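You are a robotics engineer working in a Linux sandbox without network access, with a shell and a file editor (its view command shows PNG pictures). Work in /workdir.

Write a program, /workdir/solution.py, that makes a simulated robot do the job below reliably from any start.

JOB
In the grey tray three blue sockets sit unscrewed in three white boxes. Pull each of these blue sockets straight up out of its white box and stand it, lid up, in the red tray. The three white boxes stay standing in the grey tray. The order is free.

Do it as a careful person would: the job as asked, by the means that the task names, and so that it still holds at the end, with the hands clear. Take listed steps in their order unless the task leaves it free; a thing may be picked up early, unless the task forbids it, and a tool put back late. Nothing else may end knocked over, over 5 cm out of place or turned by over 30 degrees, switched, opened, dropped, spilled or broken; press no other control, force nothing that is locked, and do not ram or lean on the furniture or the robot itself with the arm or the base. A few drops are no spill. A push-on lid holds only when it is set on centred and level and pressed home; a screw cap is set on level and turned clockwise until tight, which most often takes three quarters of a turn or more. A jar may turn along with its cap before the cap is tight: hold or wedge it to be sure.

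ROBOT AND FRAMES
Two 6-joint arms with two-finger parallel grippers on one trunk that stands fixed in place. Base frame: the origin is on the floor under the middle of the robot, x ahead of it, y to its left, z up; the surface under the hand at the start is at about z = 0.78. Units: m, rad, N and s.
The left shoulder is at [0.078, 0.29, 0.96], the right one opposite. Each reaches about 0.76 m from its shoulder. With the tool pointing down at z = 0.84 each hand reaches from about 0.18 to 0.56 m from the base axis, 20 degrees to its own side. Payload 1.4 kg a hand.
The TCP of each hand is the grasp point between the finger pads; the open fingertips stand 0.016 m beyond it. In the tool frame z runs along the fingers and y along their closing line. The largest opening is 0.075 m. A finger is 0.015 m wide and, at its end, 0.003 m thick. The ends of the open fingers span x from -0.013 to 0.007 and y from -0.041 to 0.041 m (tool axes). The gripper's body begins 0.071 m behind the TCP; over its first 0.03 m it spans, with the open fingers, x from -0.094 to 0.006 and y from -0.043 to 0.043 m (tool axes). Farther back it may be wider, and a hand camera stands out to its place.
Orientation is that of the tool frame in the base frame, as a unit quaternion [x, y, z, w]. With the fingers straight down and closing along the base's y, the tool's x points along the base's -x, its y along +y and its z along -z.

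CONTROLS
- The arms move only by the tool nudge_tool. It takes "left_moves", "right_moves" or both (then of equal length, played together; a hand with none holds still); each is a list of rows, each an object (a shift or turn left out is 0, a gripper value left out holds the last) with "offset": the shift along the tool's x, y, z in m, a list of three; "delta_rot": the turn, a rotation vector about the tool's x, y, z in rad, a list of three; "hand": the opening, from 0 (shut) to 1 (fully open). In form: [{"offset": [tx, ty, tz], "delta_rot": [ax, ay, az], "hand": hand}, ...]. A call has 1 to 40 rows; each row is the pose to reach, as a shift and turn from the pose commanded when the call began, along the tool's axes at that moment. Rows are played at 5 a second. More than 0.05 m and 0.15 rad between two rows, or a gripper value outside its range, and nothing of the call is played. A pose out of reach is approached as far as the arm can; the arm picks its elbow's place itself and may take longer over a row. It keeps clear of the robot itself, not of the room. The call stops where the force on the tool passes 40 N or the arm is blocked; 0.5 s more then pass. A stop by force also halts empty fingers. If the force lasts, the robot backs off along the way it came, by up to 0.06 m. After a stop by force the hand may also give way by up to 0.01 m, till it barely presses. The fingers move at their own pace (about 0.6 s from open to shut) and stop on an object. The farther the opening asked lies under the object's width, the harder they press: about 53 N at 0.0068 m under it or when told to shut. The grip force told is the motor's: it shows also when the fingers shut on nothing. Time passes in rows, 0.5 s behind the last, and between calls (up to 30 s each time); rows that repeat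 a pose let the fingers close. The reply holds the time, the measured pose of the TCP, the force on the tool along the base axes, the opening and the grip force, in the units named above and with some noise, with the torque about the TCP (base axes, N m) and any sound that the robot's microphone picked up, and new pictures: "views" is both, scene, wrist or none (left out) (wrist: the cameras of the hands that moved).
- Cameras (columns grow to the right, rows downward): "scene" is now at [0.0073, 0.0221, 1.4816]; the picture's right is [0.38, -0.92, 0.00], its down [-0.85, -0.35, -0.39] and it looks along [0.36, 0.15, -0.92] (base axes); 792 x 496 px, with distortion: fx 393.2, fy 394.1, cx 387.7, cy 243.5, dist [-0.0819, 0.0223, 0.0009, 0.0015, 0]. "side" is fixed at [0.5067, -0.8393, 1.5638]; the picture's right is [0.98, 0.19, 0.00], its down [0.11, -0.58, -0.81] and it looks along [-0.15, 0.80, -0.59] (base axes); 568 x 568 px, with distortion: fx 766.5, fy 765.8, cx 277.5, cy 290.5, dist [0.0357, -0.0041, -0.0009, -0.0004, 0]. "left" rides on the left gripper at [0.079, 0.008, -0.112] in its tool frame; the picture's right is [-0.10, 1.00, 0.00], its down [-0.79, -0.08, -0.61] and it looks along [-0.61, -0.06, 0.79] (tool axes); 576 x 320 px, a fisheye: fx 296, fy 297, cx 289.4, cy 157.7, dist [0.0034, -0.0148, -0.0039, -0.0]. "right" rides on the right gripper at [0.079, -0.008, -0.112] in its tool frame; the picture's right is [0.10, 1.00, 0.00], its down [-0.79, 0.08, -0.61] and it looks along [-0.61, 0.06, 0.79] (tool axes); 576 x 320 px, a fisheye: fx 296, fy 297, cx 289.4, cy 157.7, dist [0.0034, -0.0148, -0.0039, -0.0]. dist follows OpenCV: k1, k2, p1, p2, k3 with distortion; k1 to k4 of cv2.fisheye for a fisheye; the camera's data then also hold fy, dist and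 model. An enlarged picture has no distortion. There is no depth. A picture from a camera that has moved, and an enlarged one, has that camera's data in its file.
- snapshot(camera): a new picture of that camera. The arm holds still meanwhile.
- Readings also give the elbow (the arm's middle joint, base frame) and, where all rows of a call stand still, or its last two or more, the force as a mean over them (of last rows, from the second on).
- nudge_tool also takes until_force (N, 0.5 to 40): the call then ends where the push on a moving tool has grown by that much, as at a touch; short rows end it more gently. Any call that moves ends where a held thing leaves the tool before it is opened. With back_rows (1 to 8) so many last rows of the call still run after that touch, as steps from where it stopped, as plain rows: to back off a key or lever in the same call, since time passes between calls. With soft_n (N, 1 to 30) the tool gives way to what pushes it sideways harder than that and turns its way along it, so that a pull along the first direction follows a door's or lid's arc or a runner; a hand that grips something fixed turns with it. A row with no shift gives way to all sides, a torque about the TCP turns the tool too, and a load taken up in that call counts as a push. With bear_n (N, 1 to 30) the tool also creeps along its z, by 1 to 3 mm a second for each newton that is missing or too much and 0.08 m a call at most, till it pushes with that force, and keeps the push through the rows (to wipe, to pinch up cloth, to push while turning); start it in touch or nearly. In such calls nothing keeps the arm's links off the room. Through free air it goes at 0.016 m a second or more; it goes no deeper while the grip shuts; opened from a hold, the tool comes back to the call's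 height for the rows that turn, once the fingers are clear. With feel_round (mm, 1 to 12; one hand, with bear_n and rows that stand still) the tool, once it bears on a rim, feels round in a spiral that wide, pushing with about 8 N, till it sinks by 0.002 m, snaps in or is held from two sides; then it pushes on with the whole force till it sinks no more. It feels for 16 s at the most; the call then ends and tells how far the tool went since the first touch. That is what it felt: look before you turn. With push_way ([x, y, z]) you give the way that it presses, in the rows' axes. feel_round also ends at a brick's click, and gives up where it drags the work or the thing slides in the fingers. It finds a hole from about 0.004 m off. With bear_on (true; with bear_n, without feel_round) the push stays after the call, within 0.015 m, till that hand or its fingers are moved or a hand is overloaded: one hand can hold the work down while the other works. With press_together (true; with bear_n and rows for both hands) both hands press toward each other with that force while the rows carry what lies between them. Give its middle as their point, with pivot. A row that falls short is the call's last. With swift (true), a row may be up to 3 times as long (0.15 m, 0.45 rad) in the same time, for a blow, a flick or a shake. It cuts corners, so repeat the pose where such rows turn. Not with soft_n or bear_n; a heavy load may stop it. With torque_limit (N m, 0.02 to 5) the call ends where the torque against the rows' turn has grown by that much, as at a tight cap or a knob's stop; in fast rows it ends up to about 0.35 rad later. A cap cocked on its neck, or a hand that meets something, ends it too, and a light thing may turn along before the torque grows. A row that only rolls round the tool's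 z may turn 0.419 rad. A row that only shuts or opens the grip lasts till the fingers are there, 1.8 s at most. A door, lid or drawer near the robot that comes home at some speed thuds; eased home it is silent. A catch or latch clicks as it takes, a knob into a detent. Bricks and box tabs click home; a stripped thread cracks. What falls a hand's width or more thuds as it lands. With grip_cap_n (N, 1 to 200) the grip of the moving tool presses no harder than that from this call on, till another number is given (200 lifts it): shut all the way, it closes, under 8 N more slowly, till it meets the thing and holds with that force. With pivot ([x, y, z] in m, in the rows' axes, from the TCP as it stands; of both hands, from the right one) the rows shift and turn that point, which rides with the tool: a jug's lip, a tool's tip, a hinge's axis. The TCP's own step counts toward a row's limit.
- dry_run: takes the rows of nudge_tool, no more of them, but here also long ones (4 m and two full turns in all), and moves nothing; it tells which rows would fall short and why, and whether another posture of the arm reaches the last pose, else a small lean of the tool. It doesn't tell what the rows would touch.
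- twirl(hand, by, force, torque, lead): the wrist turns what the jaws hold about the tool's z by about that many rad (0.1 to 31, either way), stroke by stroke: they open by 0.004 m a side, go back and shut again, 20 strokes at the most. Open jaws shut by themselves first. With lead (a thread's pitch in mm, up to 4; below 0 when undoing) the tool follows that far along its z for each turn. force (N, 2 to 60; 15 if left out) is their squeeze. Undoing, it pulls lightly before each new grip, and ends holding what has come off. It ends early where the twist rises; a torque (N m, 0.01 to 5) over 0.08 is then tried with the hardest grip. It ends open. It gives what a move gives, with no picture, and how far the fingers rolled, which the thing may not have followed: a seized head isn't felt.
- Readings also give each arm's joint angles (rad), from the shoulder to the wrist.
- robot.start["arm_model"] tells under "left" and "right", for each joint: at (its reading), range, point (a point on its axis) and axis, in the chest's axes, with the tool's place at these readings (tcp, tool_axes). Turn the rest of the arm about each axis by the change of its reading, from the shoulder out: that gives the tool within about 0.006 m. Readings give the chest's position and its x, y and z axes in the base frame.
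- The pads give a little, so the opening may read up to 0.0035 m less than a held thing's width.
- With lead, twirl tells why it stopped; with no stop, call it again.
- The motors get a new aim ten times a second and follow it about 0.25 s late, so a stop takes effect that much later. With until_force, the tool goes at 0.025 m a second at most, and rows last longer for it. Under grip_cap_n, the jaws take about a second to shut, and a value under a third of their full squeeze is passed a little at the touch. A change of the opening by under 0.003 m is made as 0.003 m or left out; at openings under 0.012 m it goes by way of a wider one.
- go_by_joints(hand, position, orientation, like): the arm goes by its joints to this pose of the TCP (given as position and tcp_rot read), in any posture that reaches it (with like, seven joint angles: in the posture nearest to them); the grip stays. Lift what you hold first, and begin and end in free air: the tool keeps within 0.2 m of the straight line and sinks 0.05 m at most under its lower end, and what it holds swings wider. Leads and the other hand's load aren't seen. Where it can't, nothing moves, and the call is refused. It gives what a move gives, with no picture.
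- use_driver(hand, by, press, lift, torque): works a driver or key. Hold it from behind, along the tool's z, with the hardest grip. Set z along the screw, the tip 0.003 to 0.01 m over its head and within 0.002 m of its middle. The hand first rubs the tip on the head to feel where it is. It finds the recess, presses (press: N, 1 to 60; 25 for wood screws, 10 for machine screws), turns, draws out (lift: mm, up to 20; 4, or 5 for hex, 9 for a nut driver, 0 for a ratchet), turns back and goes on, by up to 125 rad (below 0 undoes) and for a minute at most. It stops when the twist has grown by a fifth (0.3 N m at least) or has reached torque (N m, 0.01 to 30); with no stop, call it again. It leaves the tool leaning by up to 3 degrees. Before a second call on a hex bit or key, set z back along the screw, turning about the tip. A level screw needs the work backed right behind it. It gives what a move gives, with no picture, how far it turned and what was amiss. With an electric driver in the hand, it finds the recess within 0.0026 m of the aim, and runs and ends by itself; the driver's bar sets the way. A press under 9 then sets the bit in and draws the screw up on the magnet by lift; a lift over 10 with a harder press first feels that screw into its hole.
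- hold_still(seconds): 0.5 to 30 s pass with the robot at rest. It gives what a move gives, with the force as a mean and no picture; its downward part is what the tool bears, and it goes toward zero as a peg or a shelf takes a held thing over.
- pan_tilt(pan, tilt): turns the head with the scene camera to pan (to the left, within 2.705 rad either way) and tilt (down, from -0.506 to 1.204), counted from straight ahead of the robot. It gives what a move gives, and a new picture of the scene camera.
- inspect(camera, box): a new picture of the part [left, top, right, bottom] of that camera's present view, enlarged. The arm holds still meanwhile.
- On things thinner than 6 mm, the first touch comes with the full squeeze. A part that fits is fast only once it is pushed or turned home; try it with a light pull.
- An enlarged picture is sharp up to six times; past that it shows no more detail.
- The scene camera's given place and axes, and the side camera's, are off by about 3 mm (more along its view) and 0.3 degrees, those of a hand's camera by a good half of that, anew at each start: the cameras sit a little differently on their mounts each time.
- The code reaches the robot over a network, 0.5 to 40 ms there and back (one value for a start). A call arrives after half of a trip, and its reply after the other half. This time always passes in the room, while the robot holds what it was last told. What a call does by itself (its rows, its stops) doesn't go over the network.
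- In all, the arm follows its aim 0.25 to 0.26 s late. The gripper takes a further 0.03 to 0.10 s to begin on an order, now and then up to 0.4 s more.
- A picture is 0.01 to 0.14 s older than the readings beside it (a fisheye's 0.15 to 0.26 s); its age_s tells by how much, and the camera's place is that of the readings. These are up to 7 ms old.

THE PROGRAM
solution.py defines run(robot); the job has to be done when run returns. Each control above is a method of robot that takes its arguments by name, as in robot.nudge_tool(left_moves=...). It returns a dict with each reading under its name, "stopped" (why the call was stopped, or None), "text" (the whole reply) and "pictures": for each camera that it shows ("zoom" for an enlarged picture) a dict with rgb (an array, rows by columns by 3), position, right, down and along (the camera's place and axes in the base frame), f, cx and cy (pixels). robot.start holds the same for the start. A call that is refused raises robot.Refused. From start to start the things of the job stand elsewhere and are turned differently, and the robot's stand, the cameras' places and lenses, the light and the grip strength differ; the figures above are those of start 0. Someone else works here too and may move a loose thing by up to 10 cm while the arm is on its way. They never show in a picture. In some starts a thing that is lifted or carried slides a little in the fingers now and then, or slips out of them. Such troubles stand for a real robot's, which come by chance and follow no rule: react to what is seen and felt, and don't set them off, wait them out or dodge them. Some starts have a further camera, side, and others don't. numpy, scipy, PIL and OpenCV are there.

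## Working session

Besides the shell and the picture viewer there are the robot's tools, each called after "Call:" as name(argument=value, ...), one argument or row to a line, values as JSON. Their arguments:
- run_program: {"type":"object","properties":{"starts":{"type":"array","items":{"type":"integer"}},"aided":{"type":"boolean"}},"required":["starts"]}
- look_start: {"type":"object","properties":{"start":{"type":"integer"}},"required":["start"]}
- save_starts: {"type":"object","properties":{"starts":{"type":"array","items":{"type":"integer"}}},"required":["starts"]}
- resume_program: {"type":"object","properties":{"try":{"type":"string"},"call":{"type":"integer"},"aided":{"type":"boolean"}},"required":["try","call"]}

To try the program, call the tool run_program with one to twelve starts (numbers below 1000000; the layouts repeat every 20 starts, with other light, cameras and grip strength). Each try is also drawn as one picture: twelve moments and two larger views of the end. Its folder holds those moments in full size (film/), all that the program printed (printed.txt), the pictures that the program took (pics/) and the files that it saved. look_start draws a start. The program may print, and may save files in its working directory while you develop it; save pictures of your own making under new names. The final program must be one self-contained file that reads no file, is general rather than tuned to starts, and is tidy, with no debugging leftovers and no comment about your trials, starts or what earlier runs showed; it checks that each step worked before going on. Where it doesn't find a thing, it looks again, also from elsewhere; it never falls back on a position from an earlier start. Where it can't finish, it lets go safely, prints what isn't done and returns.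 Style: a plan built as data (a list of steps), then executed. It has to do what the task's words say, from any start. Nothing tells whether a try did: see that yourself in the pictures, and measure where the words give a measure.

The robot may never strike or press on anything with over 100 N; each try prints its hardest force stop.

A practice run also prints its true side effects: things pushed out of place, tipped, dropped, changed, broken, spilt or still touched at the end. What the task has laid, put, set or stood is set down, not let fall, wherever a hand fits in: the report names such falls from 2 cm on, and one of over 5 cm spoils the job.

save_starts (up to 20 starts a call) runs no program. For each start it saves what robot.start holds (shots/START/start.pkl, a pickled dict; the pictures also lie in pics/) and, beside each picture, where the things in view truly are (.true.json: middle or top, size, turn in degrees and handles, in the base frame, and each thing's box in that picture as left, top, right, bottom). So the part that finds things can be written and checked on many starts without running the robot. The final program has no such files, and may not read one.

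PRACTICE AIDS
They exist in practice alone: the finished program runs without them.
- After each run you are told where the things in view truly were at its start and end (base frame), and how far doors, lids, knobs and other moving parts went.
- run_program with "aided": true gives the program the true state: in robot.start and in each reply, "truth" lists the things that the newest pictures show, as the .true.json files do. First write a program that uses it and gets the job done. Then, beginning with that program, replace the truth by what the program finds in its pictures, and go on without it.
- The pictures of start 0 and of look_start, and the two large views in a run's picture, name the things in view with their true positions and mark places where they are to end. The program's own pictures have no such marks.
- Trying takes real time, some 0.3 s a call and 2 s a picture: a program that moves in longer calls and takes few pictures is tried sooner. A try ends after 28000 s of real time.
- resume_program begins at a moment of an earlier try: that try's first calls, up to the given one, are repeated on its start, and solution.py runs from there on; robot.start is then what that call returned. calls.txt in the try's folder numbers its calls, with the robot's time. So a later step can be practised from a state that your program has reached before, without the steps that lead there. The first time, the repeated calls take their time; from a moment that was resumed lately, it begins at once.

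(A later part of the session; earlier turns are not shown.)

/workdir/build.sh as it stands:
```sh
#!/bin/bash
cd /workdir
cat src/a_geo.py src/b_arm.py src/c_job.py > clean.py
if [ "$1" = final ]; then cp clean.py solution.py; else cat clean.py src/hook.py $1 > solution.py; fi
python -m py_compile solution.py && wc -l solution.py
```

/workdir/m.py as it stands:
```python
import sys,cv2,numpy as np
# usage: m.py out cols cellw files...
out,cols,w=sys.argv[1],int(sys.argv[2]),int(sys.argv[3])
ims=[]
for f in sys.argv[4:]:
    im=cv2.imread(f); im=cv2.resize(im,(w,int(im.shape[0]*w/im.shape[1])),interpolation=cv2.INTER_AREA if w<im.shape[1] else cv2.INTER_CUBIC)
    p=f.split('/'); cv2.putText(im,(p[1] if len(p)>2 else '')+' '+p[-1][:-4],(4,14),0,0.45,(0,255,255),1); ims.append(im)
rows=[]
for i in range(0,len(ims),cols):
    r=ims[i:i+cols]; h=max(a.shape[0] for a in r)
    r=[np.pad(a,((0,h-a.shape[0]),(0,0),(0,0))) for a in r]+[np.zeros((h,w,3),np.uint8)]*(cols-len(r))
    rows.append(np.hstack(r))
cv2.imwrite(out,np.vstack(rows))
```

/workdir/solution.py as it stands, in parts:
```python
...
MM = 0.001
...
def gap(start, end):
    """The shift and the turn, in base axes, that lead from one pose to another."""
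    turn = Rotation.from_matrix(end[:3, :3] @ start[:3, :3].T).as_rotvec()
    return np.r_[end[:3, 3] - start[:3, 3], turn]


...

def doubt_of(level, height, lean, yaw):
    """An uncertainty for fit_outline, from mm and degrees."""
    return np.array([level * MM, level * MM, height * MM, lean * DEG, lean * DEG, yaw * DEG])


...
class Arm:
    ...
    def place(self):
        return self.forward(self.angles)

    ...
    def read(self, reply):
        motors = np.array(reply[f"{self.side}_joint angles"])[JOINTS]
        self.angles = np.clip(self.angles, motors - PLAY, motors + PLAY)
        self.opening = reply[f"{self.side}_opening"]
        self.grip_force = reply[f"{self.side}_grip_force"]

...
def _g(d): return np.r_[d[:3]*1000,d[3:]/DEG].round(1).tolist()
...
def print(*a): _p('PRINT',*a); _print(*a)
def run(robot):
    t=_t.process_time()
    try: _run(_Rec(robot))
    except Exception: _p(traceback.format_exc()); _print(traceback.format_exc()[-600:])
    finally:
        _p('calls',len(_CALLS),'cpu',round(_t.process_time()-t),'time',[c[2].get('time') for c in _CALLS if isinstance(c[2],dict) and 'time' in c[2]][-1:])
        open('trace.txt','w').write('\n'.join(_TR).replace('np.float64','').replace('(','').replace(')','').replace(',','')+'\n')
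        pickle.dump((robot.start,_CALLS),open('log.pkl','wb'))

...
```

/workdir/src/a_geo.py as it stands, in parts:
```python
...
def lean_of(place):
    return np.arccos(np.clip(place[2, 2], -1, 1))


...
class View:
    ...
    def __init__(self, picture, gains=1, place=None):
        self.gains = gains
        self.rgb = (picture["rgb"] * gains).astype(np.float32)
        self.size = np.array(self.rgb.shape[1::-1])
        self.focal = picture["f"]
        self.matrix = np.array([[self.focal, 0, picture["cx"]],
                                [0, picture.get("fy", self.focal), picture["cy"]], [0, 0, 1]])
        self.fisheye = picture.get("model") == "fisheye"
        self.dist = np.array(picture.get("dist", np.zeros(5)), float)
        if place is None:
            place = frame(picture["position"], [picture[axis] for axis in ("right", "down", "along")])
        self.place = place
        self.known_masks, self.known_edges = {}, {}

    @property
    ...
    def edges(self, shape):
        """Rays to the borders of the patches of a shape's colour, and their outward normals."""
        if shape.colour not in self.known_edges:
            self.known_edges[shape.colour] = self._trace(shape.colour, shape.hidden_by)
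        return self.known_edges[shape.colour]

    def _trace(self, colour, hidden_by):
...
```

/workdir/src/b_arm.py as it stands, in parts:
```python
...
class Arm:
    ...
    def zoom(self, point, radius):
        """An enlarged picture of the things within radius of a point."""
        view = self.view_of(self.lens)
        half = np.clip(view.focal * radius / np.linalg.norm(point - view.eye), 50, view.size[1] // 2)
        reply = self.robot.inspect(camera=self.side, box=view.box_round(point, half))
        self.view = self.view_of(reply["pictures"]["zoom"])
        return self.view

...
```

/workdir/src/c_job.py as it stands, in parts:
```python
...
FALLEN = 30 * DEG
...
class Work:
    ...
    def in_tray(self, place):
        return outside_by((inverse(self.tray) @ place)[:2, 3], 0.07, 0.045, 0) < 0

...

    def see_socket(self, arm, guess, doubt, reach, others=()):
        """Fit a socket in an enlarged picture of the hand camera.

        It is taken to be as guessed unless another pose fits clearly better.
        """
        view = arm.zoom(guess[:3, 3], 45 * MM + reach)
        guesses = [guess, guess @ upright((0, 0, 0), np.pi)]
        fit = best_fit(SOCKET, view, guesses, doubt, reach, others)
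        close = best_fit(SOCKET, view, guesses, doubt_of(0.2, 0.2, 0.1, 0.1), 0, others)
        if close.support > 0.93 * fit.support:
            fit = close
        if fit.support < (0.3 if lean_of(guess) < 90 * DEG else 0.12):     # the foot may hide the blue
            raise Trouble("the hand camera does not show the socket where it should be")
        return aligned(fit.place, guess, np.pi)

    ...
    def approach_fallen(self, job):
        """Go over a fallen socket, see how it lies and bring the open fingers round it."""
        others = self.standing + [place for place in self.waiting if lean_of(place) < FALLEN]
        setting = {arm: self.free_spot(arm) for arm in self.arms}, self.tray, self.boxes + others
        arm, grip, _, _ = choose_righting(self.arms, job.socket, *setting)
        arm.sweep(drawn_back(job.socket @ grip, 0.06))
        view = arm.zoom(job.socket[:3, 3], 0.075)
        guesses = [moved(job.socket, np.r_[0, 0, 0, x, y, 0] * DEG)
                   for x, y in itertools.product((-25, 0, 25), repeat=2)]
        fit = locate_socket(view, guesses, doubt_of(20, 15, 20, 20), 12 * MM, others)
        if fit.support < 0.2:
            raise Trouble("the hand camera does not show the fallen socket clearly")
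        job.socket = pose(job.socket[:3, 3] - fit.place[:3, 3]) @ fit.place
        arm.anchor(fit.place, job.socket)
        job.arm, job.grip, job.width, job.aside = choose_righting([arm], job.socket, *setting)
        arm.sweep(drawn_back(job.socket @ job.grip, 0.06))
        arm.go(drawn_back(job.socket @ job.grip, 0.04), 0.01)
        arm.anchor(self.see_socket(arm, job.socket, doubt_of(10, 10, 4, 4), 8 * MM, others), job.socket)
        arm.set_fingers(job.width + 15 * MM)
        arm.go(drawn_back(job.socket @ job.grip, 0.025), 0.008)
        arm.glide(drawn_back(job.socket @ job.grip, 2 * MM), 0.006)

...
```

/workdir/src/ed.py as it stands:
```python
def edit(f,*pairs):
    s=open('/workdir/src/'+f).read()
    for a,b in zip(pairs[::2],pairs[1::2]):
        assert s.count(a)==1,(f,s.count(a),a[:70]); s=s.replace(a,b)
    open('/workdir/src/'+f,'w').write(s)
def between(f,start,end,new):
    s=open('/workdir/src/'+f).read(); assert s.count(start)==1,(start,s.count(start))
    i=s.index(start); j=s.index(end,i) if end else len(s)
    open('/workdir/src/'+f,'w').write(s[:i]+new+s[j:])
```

```bash
cd /workdir; cat an13.py | head -30; cat replay.py; cat pics.py; python pics.py 018_start143:29,33,38,48
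```

```text
import pickle,sys,re,cv2,numpy as np,glob
from clean import *
def views(run):
    st,calls=pickle.load(open(run+'/log.pkl','rb')); g=1
    for i,c in enumerate(calls):
        if c[0]=='pan_tilt': g=white_balance(c[2]['pictures']['scene'])
        if c[0]=='inspect' and c[1]['camera']=='scene': yield i,View(c[2]['pictures']['zoom'],g)
if __name__=='__main__':
  R=[]
  for run in sorted(glob.glob('runs/012_*')):
    for i,v in views(run):
        m=v.mask(blueness)
        for sp in blue_spots(v,BOXED_Z):
            if not v.shows(sp,60) or abs(sp[1])>.42: continue
            f=locate_socket(v,sp,1.5); c=v.cover(SOCKET,f.place)
            R.append((f.support,m[c>0].mean(),f.place[2,3],lean_of(f.place)/DEG))
  R=np.array(R); print(len(R)); print(np.percentile(R,[0,2,10,25,50,90,100],axis=0).round(3))
  for s in range(120,128):
    tr=open(f'runs/013_start{s}/trace.txt').read()
    n=int(re.search(r'INJECT.*?BACKOFF (\d+)',tr,re.S).group(1))
    i,v=next((i,v) for i,v in views(f'runs/013_start{s}') if i>=n); m=v.mask(blueness)
    for sp in blue_spots(v,BOXED_Z):
        f=locate_socket(v,sp,1.5); c=v.cover(SOCKET,f.place)
        print(s,sp.round(3),round(f.support,2),m[c>0].mean().round(3),f.place[2,3].round(3),round(lean_of(f.place)/DEG))
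"""replay.py RUN : re-executes the run's own program on its logged replies, and stores every fit"""
import sys,pickle,os
def replay(run):
    src=open(f'runs/{run}/solution.py').read().split('# ======== development hooks')[0]
    import types; M=types.ModuleType('m'); sys.modules['m']=M; G=M.__dict__; exec(src,G)
    st,C=pickle.load(open(f'runs/{run}/log.pkl','rb'))
    class R:
        start=st; i=0
        class Refused(Exception): pass
        def __getattr__(s,n):
            def f(**k):
                m,_,o=C[R.i]; R.i+=1; assert m==n,(R.i,m,n)
                if isinstance(o,str): raise R.Refused(o)
                return o
            return f
    F=[]; fo=G['fit_outline']
    def rec(shape,view,guess,doubt,reach,*a,**k):
        r=fo(shape,view,guess,doubt,reach,*a,**k); F.append(dict(call=R.i,shape='S' if shape is G['SOCKET'] else 'T',pic=list(C[R.i-1][2]['pictures'].values())[0] if C[R.i-1][2].get('pictures') else None,cam=view.place,guess=guess,doubt=doubt,reach=reach,place=r.place,support=r.support)); return r
    G['fit_outline']=rec
    try: G['run'](R())
    except Exception as e: print('replay ended',R.i,repr(e)[:100])
    return F
def fits(run):
    p=f'runs/{run}/fits.pkl'
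    if not os.path.exists(p): pickle.dump(replay(run),open(p,'wb'))
    return pickle.load(open(p,'rb'))
def draw(f,place=None):
    import cv2,numpy as np,clean as c
    v=c.View(f["pic"],1,f["cam"]); im=f['pic']['rgb'][:,:,::-1].copy(); S=c.SOCKET if f['shape']=='S' else c.TRAY
    for P,col in((f['guess'],(0,255,255)),(f['place'] if place is None else place,(0,255,0))):
        m=v.cover(S,P); cv2.drawContours(im,cv2.findContours(m,cv2.RETR_EXTERNAL,cv2.CHAIN_APPROX_NONE)[0],-1,col,1)
    cv2.putText(im,f"{f['call']} {f['support']:.2f}",(4,im.shape[0]-8),0,0.6,(0,255,255),2)
    return im
if __name__=='__main__':
    import cv2,subprocess
    F=fits(sys.argv[1]); out=[]
    for n in sys.argv[2:]:
        f=max([f for f in F if f['call']==int(n)],key=lambda f:f['support']); out.append(f'd/f{n}.png'); cv2.imwrite(out[-1],draw(f))
    subprocess.run(['python','m.py','d/m1.png',str(min(3,len(out))),'560']+out)
import pickle,sys,cv2,numpy as np
# pics.py run:call,call ... -> d/m1.png
ims=[]
for a in sys.argv[1:]:
    run,cs=a.split(':'); st,calls=pickle.load(open(f'runs/{run}/log.pkl','rb'))
    for c in cs.split(','):
        i=next(i for i in range(int(c)-1,len(calls)) if isinstance(calls[i][2],dict) and calls[i][2].get('pictures'))
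        im=list(calls[i][2]['pictures'].values())[0]['rgb'][...,::-1]
        k=min(500/im.shape[1],315/im.shape[0]); im=cv2.resize(im,None,fx=k,fy=k,interpolation=cv2.INTER_AREA); im=np.pad(im,((0,316-im.shape[0]),(0,501-im.shape[1]),(0,0)))
        cv2.putText(im,f'{run[-4:]} {i+1}',(4,16),0,.55,(0,255,255),1); ims.append(im)
while len(ims)%3: ims.append(ims[0]*0)
cv2.imwrite('d/m1.png',np.vstack([np.hstack(ims[i:i+3]) for i in range(0,len(ims),3)]))
```

View /workdir/d/m1.png

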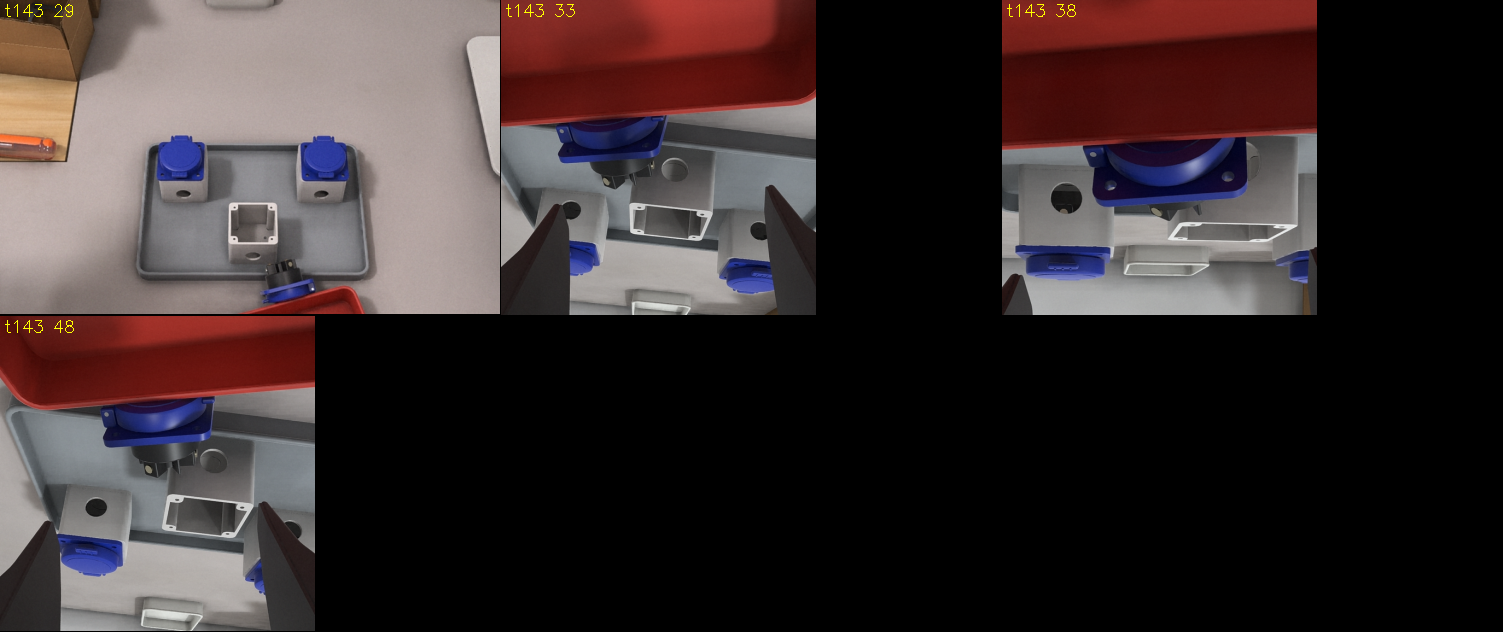

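```bash
cd /workdir; cat > an19.py <<'E'
import sys,pickle,types,numpy as np
run=sys.argv[1]
src=open(f'runs/{run}/solution.py').read()
M=types.ModuleType('m'); sys.modules['m']=M; G=M.__dict__; exec(src.replace("open('trace.txt','w')","open('/dev/null','w')").replace("open('log.pkl','wb')","open('/dev/null','wb')"),G)
st,C=pickle.load(open(f'runs/{run}/log.pkl','rb'))
class R:
    start=st; i=0
    class Refused(Exception): pass
    def __getattr__(s,n):
        def f(**k):
            if R.i>=int(sys.argv[2]): raise SystemExit
            m,_,o=C[R.i]; R.i+=1; assert m==n,(R.i,m,n)
            if isinstance(o,str): raise R.Refused(o)
            return o
        return f
ls=G['locate_socket']
def f(v,g,d,r,o=()):
    out=ls(v,g,d,r,o)
    if len(g)==9:
        head=g[4]; _g=G['_g']; gap=G['gap']; MM=1e-3
        print(R.i,'free',round(out.support,2),out.place[:3,2].round(2),_g(gap(head,out.place))[:3],'head',head[:3,2].round(2))
        for lean in (0.5,1.5,4):
            k=ls(v,[head],G['doubt_of'](20,15,lean,lean),12*MM,o); print('   tied',lean,round(k.support,2),k.place[:3,2].round(2),_g(gap(head,k.place))[:3])
    return out
G['locate_socket']=f
G['print']=lambda*a:None
G['run'](R())
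E
python an19.py 018_start143 50; for r in 018_start122 018_start155; do echo $r; grep -E "locate|APPROACH_F" runs/$r/trace.txt | cut -c1-100; done
```

```text
33 free 0.52 [-0.68 -0.26 -0.69] [12.7, -22.5, 10.6] head [-0.89 -0.24 -0.4 ]
   tied 0.5 0.36 [-0.89 -0.23 -0.4 ] [1.1, -23.0, 7.9]
   tied 1.5 0.53 [-0.84 -0.3  -0.46] [0.3, -21.4, 9.9]
   tied 4 0.52 [-0.68 -0.26 -0.69] [12.7, -22.5, 10.6]
48 free 0.51 [-0.69 -0.28 -0.67] [-7.2, 1.1, 1.1] head [-0.89 -0.24 -0.4 ]
   tied 0.5 0.06 [-0.88 -0.27 -0.4 ] [-7.0, 0.1, 0.5]
   tied 1.5 0.47 [-0.86 -0.3  -0.42] [-13.1, 0.2, -3.5]
   tied 4 0.51 [-0.69 -0.28 -0.67] [-7.2, 1.1, 1.1]
018_start122
  locate 96 0.48 [444.7 187.0 802 -10.1 'lean161'] [ 0.05  0.33 -0.94]
  locate 96 0.57 [443.6 186.6 804 -9.0 'lean164'] [-0.03  0.28 -0.96]
  locate 101 0.46 [444.0 186.1 801 -9.7 'lean161'] [ 0.04  0.33 -0.94]
  locate 101 0.53 [442.2 185.4 804 -8.8 'lean164'] [-0.03  0.28 -0.96]
  locate 103 0.57 [446.4 188.3 801 -10.3 'lean161'] [ 0.05  0.32 -0.95]
  locate 103 0.65 [444.8 187.7 803 -9.2 'lean164'] [-0.02  0.28 -0.96]
APPROACH_FALLEN call 103 
  locate 107 0.52 [448.6 184.1 801 -11.2 'lean167'] [-0.01  0.22 -0.97]
  locate 137 0.45 [458.8 353.4 805 -53.6 'lean66'] [0.74 0.54 0.41]
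  locate 137 0.45 [457.9 352.8 806 -53.2 'lean66'] [0.73 0.54 0.4 ]
  locate 142 0.42 [458.6 352.9 803 -53.6 'lean66'] [0.73 0.54 0.41]
  locate 142 0.37 [462.1 354.9 806 31.5 'lean51'] [0.66 0.4  0.63]
  locate 145 0.5 [456.5 351.8 809 -53.3 'lean66'] [0.73 0.54 0.41]
  locate 145 0.51 [457.3 352.6 808 -53.1 'lean65'] [0.73 0.54 0.42]
APPROACH_FALLEN call 145 
  locate 149 0.79 [457.2 350.0 806 -54.7 'lean63'] [0.73 0.52 0.45]
  locate 180 0.93 [372.3 303.9 805 151.3 'lean66'] [-0.44 -0.8   0.41]
  locate 180 0.93 [372.7 304.2 805 151.4 'lean65'] [-0.43 -0.8   0.42]
APPROACH_FALLEN call 180 
  locate 184 1.04 [373.8 301.8 801 150.9 'lean63'] [-0.41 -0.79  0.45]
018_start155
  locate 67 0.58 [464.0 127.7 807 -163.8 'lean25'] [0.42 0.08 0.91]
  locate 67 0.97 [471.0 129.9 806 17.5 'lean10'] [ 0.17 -0.    0.99]
```

```bash
cd /workdir; cat >> an19.py <<'E'
E
sed -i 's/^    if len(g)==9:/    if len(g)==9:\n        v.known_edges[G["blueness"]]=v._trace(G["blueness"],G["redness"]); k=ls(v,g,d,r,o); print("  hidden",round(k.support,2),k.place[:3,2].round(2),G["_g"](G["gap"](g[4],k.place))[:3])/' an19.py; python an19.py 018_start143 50
```

```text
  hidden 0.52 [-0.83 -0.29 -0.48] [1.1, -21.5, 10.0]
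33 free 0.52 [-0.68 -0.26 -0.69] [12.7, -22.5, 10.6] head [-0.89 -0.24 -0.4 ]
   tied 0.5 0.36 [-0.89 -0.23 -0.4 ] [-0.0, -22.7, 8.5]
   tied 1.5 0.52 [-0.84 -0.3  -0.46] [0.4, -21.4, 9.9]
   tied 4 0.52 [-0.83 -0.29 -0.48] [1.1, -21.5, 10.0]
  hidden 0.47 [-0.85 -0.3  -0.42] [-12.9, 0.2, -3.5]
48 free 0.51 [-0.69 -0.28 -0.67] [-7.2, 1.1, 1.1] head [-0.89 -0.24 -0.4 ]
   tied 0.5 0.37 [-0.89 -0.23 -0.4 ] [-12.8, -2.2, -3.9]
   tied 1.5 0.47 [-0.86 -0.3  -0.41] [-13.2, 0.2, -3.5]
   tied 4 0.47 [-0.86 -0.3  -0.42] [-13.0, 0.2, -3.5]
```

```bash
cd /workdir/src; python - <<'E'
from ed import *
edit('a_geo.py',
'''        self.known_masks, self.known_edges = {}, {}
''','''        self.in_front = None        # the colour of what may hide any shape in this picture
        self.known_masks, self.known_edges = {}, {}
''',
'self._trace(shape.colour, shape.hidden_by)','self._trace(shape.colour, shape.hidden_by or self.in_front)')
edit('c_job.py',
'''    def see_socket(self''','''    def hand_zoom(self, arm, socket, radius):
        """An enlarged picture of a socket. The red tray may hide part of one that lies beside it."""
        view = arm.zoom(socket[:3, 3], radius)
        if lean_of(socket) > FALLEN and not self.in_tray(socket):
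            view.in_front = redness
        return view

    def see_socket(self''',
'view = arm.zoom(guess[:3, 3], 45 * MM + reach)','view = self.hand_zoom(arm, guess, 45 * MM + reach)',
'view = arm.zoom(job.socket[:3, 3], 0.075)','view = self.hand_zoom(arm, job.socket, 0.075)')
E
cd ..; ./build.sh src/x2.py
```

```text
1484 solution.py
```

Call:
run_program(
  starts=[143,160,171,184,197],
)

```text
start 143: the program ran to its end; ended at 395 s after 223 calls; force stops 0; side effects: none; picture: runs/019_start143/film.png
truly, at the start (base frame, m): lidded socket middle [0.439, -0.006, 0.819], turned -90.0 degrees; red reject tray top [0.303, -0.047, 0.783], turned -73.0 degrees; lidded socket middle [0.516, -0.087, 0.819], turned -90.0 degrees; lidded socket middle [0.516, 0.067, 0.819], turned -90.0 degrees; socket lid middle [0.437, -0.006, 0.836], turned to -0.0 degrees (shut 0.0, open 115.0); socket box middle [0.438, -0.01, 0.804], turned -90.0 degrees; socket lid middle [0.514, 0.067, 0.836], turned to -0.0 degrees (shut 0.0, open 115.0); red reject tray middle [0.303, -0.047, 0.795], turned -73.0 degrees; socket lid middle [0.514, -0.087, 0.836], turned to -0.0 degrees (shut 0.0, open 115.0); socket box middle [0.515, 0.065, 0.804], turned -90.0 degrees; grey parts tray middle [0.48, -0.01, 0.787], turned -90.0 degrees; socket box middle [0.515, -0.085, 0.804], turned -90.0 degrees; parts scale tare button middle [0.539, -0.42, 0.799], slid to -0.0 (shut 0.0, open 0.002); cross-head screwdriver middle [0.57, 0.334, 0.792], turned -96.0 degrees; parts scale middle [0.625, -0.365, 0.789], turned -90.0 degrees; gasket carton front flap middle [0.678, 0.273, 0.858], turned to 8.0 degrees (shut -90.0, open 8.0)
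truly, at the end (base frame, m): lidded socket middle [0.28, -0.055, 0.801], turned -107.0 degrees; red reject tray top [0.296, -0.051, 0.783], turned -74.0 degrees; lidded socket middle [0.331, -0.092, 0.801], turned -74.0 degrees; lidded socket middle [0.306, 0.002, 0.801], turned -75.0 degrees; socket lid middle [0.33, -0.093, 0.818], turned to -0.0 degrees (shut 0.0, open 115.0); socket lid middle [0.278, -0.054, 0.818], turned to -0.0 degrees (shut 0.0, open 115.0); parts scale tare button middle [0.539, -0.42, 0.799], slid to -0.0 (shut 0.0, open 0.002); red reject tray middle [0.296, -0.051, 0.795], turned -74.0 degrees; cross-head screwdriver middle [0.57, 0.334, 0.792], turned -96.0 degrees; socket lid middle [0.304, 0.002, 0.818], turned to -0.0 degrees (shut 0.0, open 115.0); socket box middle [0.515, -0.085, 0.804], turned -90.0 degrees; socket box middle [0.515, 0.065, 0.804], turned -90.0 degrees; parts scale middle [0.625, -0.365, 0.789], turned -90.0 degrees; socket box middle [0.438, -0.01, 0.804], turned -90.0 degrees; socket lid middle [0.601, 0.462, 0.805], turned to -0.0 degrees (shut 0.0, open 115.0); lidded socket middle [0.599, 0.479, 0.805], turned -105.0 degrees
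truly, parts that move: socket lid turns from 0 (shut) to 115 (open) degrees: -0 at the start, -0 to -0 on the way, -0 at the end; socket lid turns from 0 (shut) to 115 (open) degrees: -0 at the start, -0 to -0 on the way, -0 at the end; socket lid turns from 0 (shut) to 115 (open) degrees: -0 at the start, -0 to -0 on the way, -0 at the end; parts scale tare button slides from 0 (shut) to 2 (open) mm: -0 at the start, -0 to -0 on the way, -0 at the end; gasket carton front flap turns from -90 (shut) to 8 (open) degrees: 8 at the start, 8 to 8 on the way, 8 at the end; socket lid turns from 0 (shut) to 115 (open) degrees: -0 at the start, -0 to -0 on the way, -0 at the end; gasket carton right flap turns from -90 (shut) to 0 (open) degrees: 0 at the start, 0 to 0 on the way, 0 at the end; socket lid turns from 0 (shut) to 115 (open) degrees: -0 at the start, -0 to -0 on the way, -0 at the end
Looking again: injected slip.
Looking again: the hand camera does not show the socket where it should be.
Done: the 3 sockets stand in the red tray.

start 160: the program ran to its end; ended at 221 s after 139 calls; force stops 0; side effects: none; picture: runs/019_start160/film.png
truly, at the start (base frame, m): lidded socket middle [0.489, 0.044, 0.819], turned -90.0 degrees; red reject tray top [0.345, 0.067, 0.783], turned 93.0 degrees; lidded socket middle [0.566, -0.037, 0.819], turned -90.0 degrees; lidded socket middle [0.566, 0.117, 0.819], turned -90.0 degrees; red reject tray middle [0.345, 0.067, 0.795], turned 93.0 degrees; socket lid middle [0.487, 0.044, 0.836], turned to -0.0 degrees (shut 0.0, open 115.0); socket box middle [0.488, 0.04, 0.804], turned -90.0 degrees; socket lid middle [0.564, -0.037, 0.836], turned to -0.0 degrees (shut 0.0, open 115.0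); socket box middle [0.565, -0.035, 0.804], turned -90.0 degrees; grey parts tray middle [0.53, 0.04, 0.787], turned -90.0 degrees; socket lid middle [0.564, 0.117, 0.836], turned to -0.0 degrees (shut 0.0, open 115.0); socket box middle [0.565, 0.115, 0.804], turned -90.0 degrees; parts scale tare button middle [0.589, -0.37, 0.799], slid to -0.0 (shut 0.0, open 0.002); cross-head screwdriver middle [0.62, 0.384, 0.792], turned -96.0 degrees
truly, at the end (base frame, m): lidded socket middle [0.365, 0.021, 0.801], turned -88.0 degrees; red reject tray top [0.34, 0.068, 0.783], turned 92.0 degrees; lidded socket middle [0.362, 0.117, 0.801], turned -88.0 degrees; lidded socket middle [0.323, 0.068, 0.801], turned -118.0 degrees; socket lid middle [0.36, 0.116, 0.818], turned to -0.0 degrees (shut 0.0, open 115.0); socket lid middle [0.321, 0.069, 0.818], turned to -0.0 degrees (shut 0.0, open 115.0); red reject tray middle [0.34, 0.068, 0.795], turned 92.0 degrees; socket lid middle [0.363, 0.021, 0.818], turned to -0.0 degrees (shut 0.0, open 115.0); parts scale tare button middle [0.589, -0.37, 0.799], slid to -0.0 (shut 0.0, open 0.002); cross-head screwdriver middle [0.62, 0.384, 0.792], turned -96.0 degrees; socket box middle [0.565, 0.115, 0.804], turned -90.0 degrees; socket box middle [0.488, 0.041, 0.804], turned -90.0 degrees; grey parts tray middle [0.53, 0.04, 0.787], turned -90.0 degrees; parts scale middle [0.675, -0.315, 0.789], turned -90.0 degrees; socket box middle [0.565, -0.035, 0.804], turned -90.0 degrees; socket lid middle [0.651, 0.512, 0.805], turned to -0.0 degrees (shut 0.0, open 115.0)
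truly, parts that move: socket lid turns from 0 (shut) to 115 (open) degrees: -0 at the start, -0 to -0 on the way, -0 at the end; socket lid turns from 0 (shut) to 115 (open) degrees: -0 at the start, -0 to -0 on the way, -0 at the end; socket lid turns from 0 (shut) to 115 (open) degrees: -0 at the start, -0 to -0 on the way, -0 at the end; parts scale tare button slides from 0 (shut) to 2 (open) mm: -0 at the start, -0 to -0 on the way, -0 at the end; socket lid turns from 0 (shut) to 115 (open) degrees: -0 at the start, -0 to -0 on the way, -0 at the end; gasket carton right flap turns from -90 (shut) to 0 (open) degrees: 0 at the start, 0 to 0 on the way, 0 at the end; gasket carton front flap turns from -90 (shut) to 8 (open) degrees: 8 at the start, 8 to 8 on the way, 8 at the end; socket lid turns from 0 (shut) to 115 (open) degrees: -0 at the start, -0 to -0 on the way, -0 at the end
Looking again: injected slip.
Done: the 3 sockets stand in the red tray.

start 171: the program ran to its end; ended at 222 s after 115 calls; force stops 0; side effects: socket tipped; lidded socket was let fall 4 cm into its place; picture: runs/019_start171/film.png
truly, at the start (base frame, m): lidded socket middle [0.439, 0.044, 0.819], turned -90.0 degrees; red reject tray top [0.298, -0.017, 0.783], turned 72.0 degrees; lidded socket middle [0.516, -0.037, 0.819], turned -90.0 degrees; lidded socket middle [0.516, 0.117, 0.819], turned -90.0 degrees; red reject tray middle [0.298, -0.017, 0.795], turned 72.0 degrees; socket lid middle [0.437, 0.044, 0.836], turned to -0.0 degrees (shut 0.0, open 115.0); socket box middle [0.438, 0.04, 0.804], turned -90.0 degrees; socket lid middle [0.514, -0.037, 0.836], turned to -0.0 degrees (shut 0.0, open 115.0); socket lid middle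 [0.514, 0.117, 0.836], turned to -0.0 degrees (shut 0.0, open 115.0); socket box middle [0.515, -0.035, 0.804], turned -90.0 degrees; grey parts tray middle [0.48, 0.04, 0.787], turned -90.0 degrees; socket box middle [0.515, 0.115, 0.804], turned -90.0 degrees; cross-head screwdriver middle [0.57, 0.384, 0.792], turned -96.0 degrees; gasket carton front flap middle [0.678, 0.323, 0.858], turned to 8.0 degrees (shut -90.0, open 8.0); parts scale tare button middle [0.539, -0.37, 0.799], slid to -0.0 (shut 0.0, open 0.002)
truly, at the end (base frame, m): lidded socket middle [0.336, 0.021, 0.801], turned -109.0 degrees; red reject tray top [0.298, -0.017, 0.783], turned 72.0 degrees; lidded socket middle [0.305, -0.071, 0.801], turned -108.0 degrees; lidded socket middle [0.46, 0.095, 0.805], turned -93.0 degrees; socket lid middle [0.303, -0.07, 0.818], turned to -0.0 degrees (shut 0.0, open 115.0); parts scale tare button middle [0.539, -0.37, 0.799], slid to -0.0 (shut 0.0, open 0.002); socket lid middle [0.444, 0.096, 0.809], turned to -0.0 degrees (shut 0.0, open 115.0); cross-head screwdriver middle [0.57, 0.384, 0.792], turned -96.0 degrees; socket lid middle [0.334, 0.022, 0.818], turned to -0.0 degrees (shut 0.0, open 115.0); socket box middle [0.515, 0.115, 0.804], turned -90.0 degrees; red reject tray middle [0.298, -0.017, 0.795], turned 72.0 degrees; socket box middle [0.438, 0.041, 0.804], turned -90.0 degrees; screw middle [0.58, 0.521, 0.824], turned 91.0 degrees; parts scale middle [0.625, -0.315, 0.789], turned -90.0 degrees; grey parts tray middle [0.48, 0.04, 0.787], turned -90.0 degrees; screw middle [0.58, 0.524, 0.786], turned -96.0 degrees
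truly, parts that move: socket lid turns from 0 (shut) to 115 (open) degrees: -0 at the start, -0 to -0 on the way, -0 at the end; socket lid turns from 0 (shut) to 115 (open) degrees: -0 at the start, -0 to -0 on the way, -0 at the end; socket lid turns from 0 (shut) to 115 (open) degrees: -0 at the start, -0 to -0 on the way, -0 at the end; gasket carton front flap turns from -90 (shut) to 8 (open) degrees: 8 at the start, 8 to 8 on the way, 8 at the end; parts scale tare button slides from 0 (shut) to 2 (open) mm: -0 at the start, -0 to -0 on the way, -0 at the end; socket lid turns from 0 (shut) to 115 (open) degrees: -0 at the start, -0 to -0 on the way, -0 at the end; gasket carton right flap turns from -90 (shut) to 0 (open) degrees: 0 at the start, 0 to 0 on the way, 0 at the end; socket lid turns from 0 (shut) to 115 (open) degrees: -0 at the start, -0 to -0 on the way, -0 at the end
Looking again: injected slip.
Looking again: no hand can get at the fallen socket.
Looking again: no hand can get at the fallen socket.
Looking again: no hand can get at the fallen socket.
Looking again: no hand can get at the fallen socket.
Not done: 1 of the 3 sockets were not stood in the red tray.

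start 184: the program ran to its end; ended at 372 s after 165 calls; force stops 0; side effects: socket tipped; picture: runs/019_start184/film.png
truly, at the start (base frame, m): lidded socket middle [0.439, 0.044, 0.819], turned -90.0 degrees; red reject tray top [0.297, 0.11, 0.783], turned -83.0 degrees; lidded socket middle [0.516, -0.037, 0.819], turned -90.0 degrees; lidded socket middle [0.516, 0.117, 0.819], turned -90.0 degrees; red reject tray middle [0.297, 0.11, 0.795], turned -83.0 degrees; socket lid middle [0.437, 0.044, 0.836], turned to -0.0 degrees (shut 0.0, open 115.0); socket box middle [0.438, 0.04, 0.804], turned -90.0 degrees; socket lid middle [0.514, 0.117, 0.836], turned to -0.0 degrees (shut 0.0, open 115.0); socket lid middle [0.514, -0.037, 0.836], turned to -0.0 degrees (shut 0.0, open 115.0); socket box middle [0.515, 0.115, 0.804], turned -90.0 degrees; socket box middle [0.515, -0.035, 0.804], turned -90.0 degrees; grey parts tray middle [0.48, 0.04, 0.787], turned -90.0 degrees; cross-head screwdriver middle [0.57, 0.384, 0.792], turned -96.0 degrees; gasket carton front flap middle [0.678, 0.323, 0.858], turned to 8.0 degrees (shut -90.0, open 8.0)
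truly, at the end (base frame, m): lidded socket middle [0.373, 0.05, 0.801], turned -128.0 degrees; red reject tray top [0.282, 0.109, 0.783], turned -89.0 degrees; lidded socket middle [0.305, 0.061, 0.801], turned -89.0 degrees; lidded socket middle [0.305, 0.158, 0.801], turned -90.0 degrees; socket lid middle [0.303, 0.158, 0.818], turned to -0.0 degrees (shut 0.0, open 115.0); red reject tray middle [0.282, 0.109, 0.795], turned -89.0 degrees; parts scale tare button middle [0.539, -0.37, 0.799], slid to -0.0 (shut 0.0, open 0.002); socket lid middle [0.303, 0.061, 0.818], turned to -0.0 degrees (shut 0.0, open 115.0); cross-head screwdriver middle [0.57, 0.384, 0.792], turned -96.0 degrees; socket lid middle [0.361, 0.039, 0.807], turned to -0.0 degrees (shut 0.0, open 115.0); socket box middle [0.515, 0.115, 0.804], turned -90.0 degrees; socket box middle [0.438, 0.041, 0.804], turned -90.0 degrees; parts scale middle [0.625, -0.315, 0.789], turned -90.0 degrees; socket lid middle [0.601, 0.512, 0.805], turned to -0.0 degrees (shut 0.0, open 115.0); gasket middle [0.6, 0.524, 0.805], turned -99.0 degrees; lidded socket middle [0.599, 0.529, 0.805], turned -105.0 degrees
truly, parts that move: socket lid turns from 0 (shut) to 115 (open) degrees: -0 at the start, -0 to -0 on the way, -0 at the end; socket lid turns from 0 (shut) to 115 (open) degrees: -0 at the start, -0 to -0 on the way, -0 at the end; socket lid turns from 0 (shut) to 115 (open) degrees: -0 at the start, -0 to -0 on the way, -0 at the end; gasket carton front flap turns from -90 (shut) to 8 (open) degrees: 8 at the start, 8 to 8 on the way, 8 at the end; socket lid turns from 0 (shut) to 115 (open) degrees: -0 at the start, -0 to -0 on the way, -0 at the end; parts scale tare button slides from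 0 (shut) to 2 (open) mm: -0 at the start, -0 to -0 on the way, -0 at the end; gasket carton right flap turns from -90 (shut) to 0 (open) degrees: 0 at the start, 0 to 0 on the way, 0 at the end; socket lid turns from 0 (shut) to 115 (open) degrees: -0 at the start, -0 to -0 on the way, -0 at the end
Looking again: injected slip.
Looking again: something is no longer where the survey showed it.
Looking again: something is no longer where the survey showed it.
Looking again: something is no longer where the survey showed it.
Looking again: no hand can get at the fallen socket.
Looking again: something is no longer where the survey showed it.
Looking again: something is no longer where the survey showed it.
Looking again: no hand can get at the fallen socket.
Not done: 1 of the 3 sockets were not stood in the red tray.

start 197: the program ran to its end; ended at 228 s after 151 calls; force stops 0; side effects: none; picture: runs/019_start197/film.png
truly, at the start (base frame, m): lidded socket middle [0.439, -0.006, 0.819], turned -90.0 degrees; red reject tray top [0.289, 0.085, 0.783], turned -79.0 degrees; lidded socket middle [0.516, -0.087, 0.819], turned -90.0 degrees; lidded socket middle [0.516, 0.067, 0.819], turned -90.0 degrees; red reject tray middle [0.289, 0.085, 0.795], turned -79.0 degrees; socket lid middle [0.437, -0.006, 0.836], turned to -0.0 degrees (shut 0.0, open 115.0); socket box middle [0.438, -0.01, 0.804], turned -90.0 degrees; socket lid middle [0.514, -0.087, 0.836], turned to -0.0 degrees (shut 0.0, open 115.0); socket lid middle [0.514, 0.067, 0.836], turned to -0.0 degrees (shut 0.0, open 115.0); socket box middle [0.515, -0.085, 0.804], turned -90.0 degrees; socket box middle [0.515, 0.065, 0.804], turned -90.0 degrees; grey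 parts tray middle [0.48, -0.01, 0.787], turned -90.0 degrees; cross-head screwdriver middle [0.57, 0.334, 0.792], turned -96.0 degrees; parts scale tare button middle [0.539, -0.42, 0.799], slid to -0.0 (shut 0.0, open 0.002); gasket carton front flap middle [0.678, 0.273, 0.858], turned to 8.0 degrees (shut -90.0, open 8.0); gasket carton right flap middle [0.715, 0.201, 0.855], turned to 0.0 degrees (shut -90.0, open 0.0)
truly, at the end (base frame, m): lidded socket middle [0.321, 0.04, 0.801], turned -78.0 degrees; red reject tray top [0.289, 0.085, 0.783], turned -79.0 degrees; lidded socket middle [0.273, 0.084, 0.801], turned -115.0 degrees; lidded socket middle [0.301, 0.139, 0.801], turned -77.0 degrees; socket lid middle [0.299, 0.138, 0.818], turned to -0.0 degrees (shut 0.0, open 115.0); socket lid middle [0.271, 0.084, 0.818], turned to -0.0 degrees (shut 0.0, open 115.0); red reject tray middle [0.289, 0.085, 0.795], turned -79.0 degrees; parts scale tare button middle [0.539, -0.42, 0.799], slid to -0.0 (shut 0.0, open 0.002); socket lid middle [0.319, 0.039, 0.818], turned to -0.0 degrees (shut 0.0, open 115.0); cross-head screwdriver middle [0.57, 0.334, 0.792], turned -96.0 degrees; screw middle [0.581, 0.474, 0.786], turned -96.0 degrees; socket lid middle [0.601, 0.462, 0.805], turned to -0.0 degrees (shut 0.0, open 115.0); lidded socket middle [0.599, 0.479, 0.805], turned -105.0 degrees; socket box middle [0.515, -0.085, 0.804], turned -90.0 degrees; parts scale middle [0.625, -0.365, 0.789], turned -90.0 degrees; socket with one screw standing middle [0.6, 0.495, 0.805], turned -100.0 degrees
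truly, parts that move: socket lid turns from 0 (shut) to 115 (open) degrees: -0 at the start, -0 to -0 on the way, -0 at the end; socket lid turns from 0 (shut) to 115 (open) degrees: -0 at the start, -0 to -0 on the way, -0 at the end; socket lid turns from 0 (shut) to 115 (open) degrees: -0 at the start, -0 to -0 on the way, -0 at the end; parts scale tare button slides from 0 (shut) to 2 (open) mm: -0 at the start, -0 to -0 on the way, -0 at the end; gasket carton front flap turns from -90 (shut) to 8 (open) degrees: 8 at the start, 8 to 8 on the way, 8 at the end; gasket carton right flap turns from -90 (shut) to 0 (open) degrees: 0 at the start, 0 to 0 on the way, 0 at the end; socket lid turns from 0 (shut) to 115 (open) degrees: -0 at the start, -0 to -0 on the way, -0 at the end; socket lid turns from 0 (shut) to 115 (open) degrees: -0 at the start, -0 to -0 on the way, -0 at the end
Looking again: injected slip.
Done: the 3 sockets stand in the red tray.
```

```bash
cd /workdir; for s in 171 184; do echo == $s; awk '/INJECT/{p=1} p' runs/019_start$s/trace.txt | grep -E "^surv|^PRINT|^APPROACH_F|INJECT|locate|righting|see_socket|anchor" | cut -c1-170 | head -$([ $s = 171 ] && echo 11 || echo 22); done; python - <<'E'
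import re,subprocess
a=[]
for s in (171,184):
    t=open(f'/workdir/runs/019_start{s}/trace.txt').read()
    c=re.findall(r'locate (\d+)',t); c=list(dict.fromkeys(c))
    a.append(f'019_start{s}:'+','.join(c[:2] if s==171 else c[:4]))
subprocess.run(['python','pics.py']+a)
E
```

```text
== 171
INJECT drop {'step': 'carry' 'n': 2 'done': True 'job': 2 'when': 'carry' 'share': 0.2530581204263329} 5
PRINT Looking again: injected slip.
  locate 65 1.04 [460.7 97.4 799 -1.9 'lean66'] [-0.91  0.06  0.4 ]
  locate 65 1.04 [460.1 97.3 800 -1.4 'lean67'] [-0.92  0.07  0.4 ]
survey tray [299.8 -17.1 810 72.0] waiting [[517.8 -35.9 825 0.4] [455.7 96.3 807 -1.4 'lean67']] standing [[48.8 -23.7 -3 -90.5]]
APPROACH_FALLEN call 65 
PRINT Looking again: no hand can get at the fallen socket.
  locate 68 1.03 [461.0 97.5 799 -1.8 'lean66'] [-0.91  0.06  0.4 ]
  locate 68 1.03 [460.6 97.4 799 -1.3 'lean66'] [-0.91  0.07  0.4 ]
survey tray [299.8 -17.1 810 72.0] waiting [[517.8 -35.9 825 0.4] [455.6 96.3 807 -1.3 'lean66']] standing [[48.8 -23.7 -3 -90.5]]
APPROACH_FALLEN call 68 
== 184
INJECT drop {'step': 'carry' 'n': 1 'done': True 'job': 1 'when': 'carry' 'share': 0.21705792224996528} 3
PRINT Looking again: injected slip.
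survey tray [297.2 112.8 810 96.6] waiting [[430.6 59.8 825 1.1] [514.3 -34.4 825 0.1] [515.0 119.7 825 -0.1]] standing []
  see_socket 36 [1.1 0.95 1.07 0.91] [-0.2 0.3 0.6 -0.3 -0.2 0.1] tip [-0.4  3.  26.1]
PRINT Looking again: something is no longer where the survey showed it.
survey tray [297.2 112.8 810 96.6] waiting [[430.6 59.8 825 1.1] [514.3 -34.4 825 0.1] [515.0 119.7 825 -0.1]] standing []
  see_socket 46 [1.1 0.95 1.06 0.91] [-0.2 0.2 0.6 -0.3 -0.3 -0.1] tip [-1.   2.2 26.7]
PRINT Looking again: something is no longer where the survey showed it.
survey tray [297.2 112.8 810 96.6] waiting [[430.6 59.8 825 1.1] [514.3 -34.4 825 0.0] [515.0 119.7 825 -0.1]] standing []
  see_socket 56 [1.15 0.98 1.14 0.97] [-0.5 0.4 0.8 -0.1 -0.2 0.0] tip [-27.4  -0.9  49.1]
  anchor [1.7 1.6 4.2 -0.1 -1.2 2.2] E [2.1 -0.5 3.0 0.9 1.1 2.0]
  see_socket 60 [1.09 0.94 1.09 0.94] [0.3 0.2 0.3 -0.1 -0.1 0.1] tip [-2.   0.7  9.7]
  see_socket 64 [0.93 0.78 0.92 0.77] [0.1 -0.1 0.7 -0.0 -0.3 -0.1] tip [-2.2  0.1  6.2]
PRINT Looking again: something is no longer where the survey showed it.
  locate 73 0.74 [372.9 49.7 794 -38.5 'lean67'] [-0.57 -0.72  0.39]
  locate 73 0.75 [371.1 49.6 798 -38.3 'lean68'] [-0.57 -0.73  0.38]
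survey tray [281.5 111.8 810 90.9] waiting [[515.1 119.7 825 -0.2] [366.6 49.0 807 -38.3 'lean68']] standing []
  anchor [-4.3 3.5 3.5 0.1 0.6 -0.1] E [0.8 -4.1 7.6 1.0 0.5 1.8]
  see_socket 77 [0.92 0.78 0.92 0.78] [0.1 -0.1 0.3 -0.0 -0.0 -0.1] tip [-2.3  0.2  5.9]
  see_socket 81 [0.76 0.65 0.76 0.7] [-0.0 0.0 0.0 0.0 -0.0 -0.0] tip [-2.3  0.2  5.9]
  see_socket 87 [0.97 0.9 0.96 0.89] [-0.2 0.1 -0.1 0.2 -0.3 -0.1] tip [-1.5  0.9  7.2]
  locate 93 0.74 [373.1 49.7 794 -38.5 'lean67'] [-0.57 -0.72  0.39]
```

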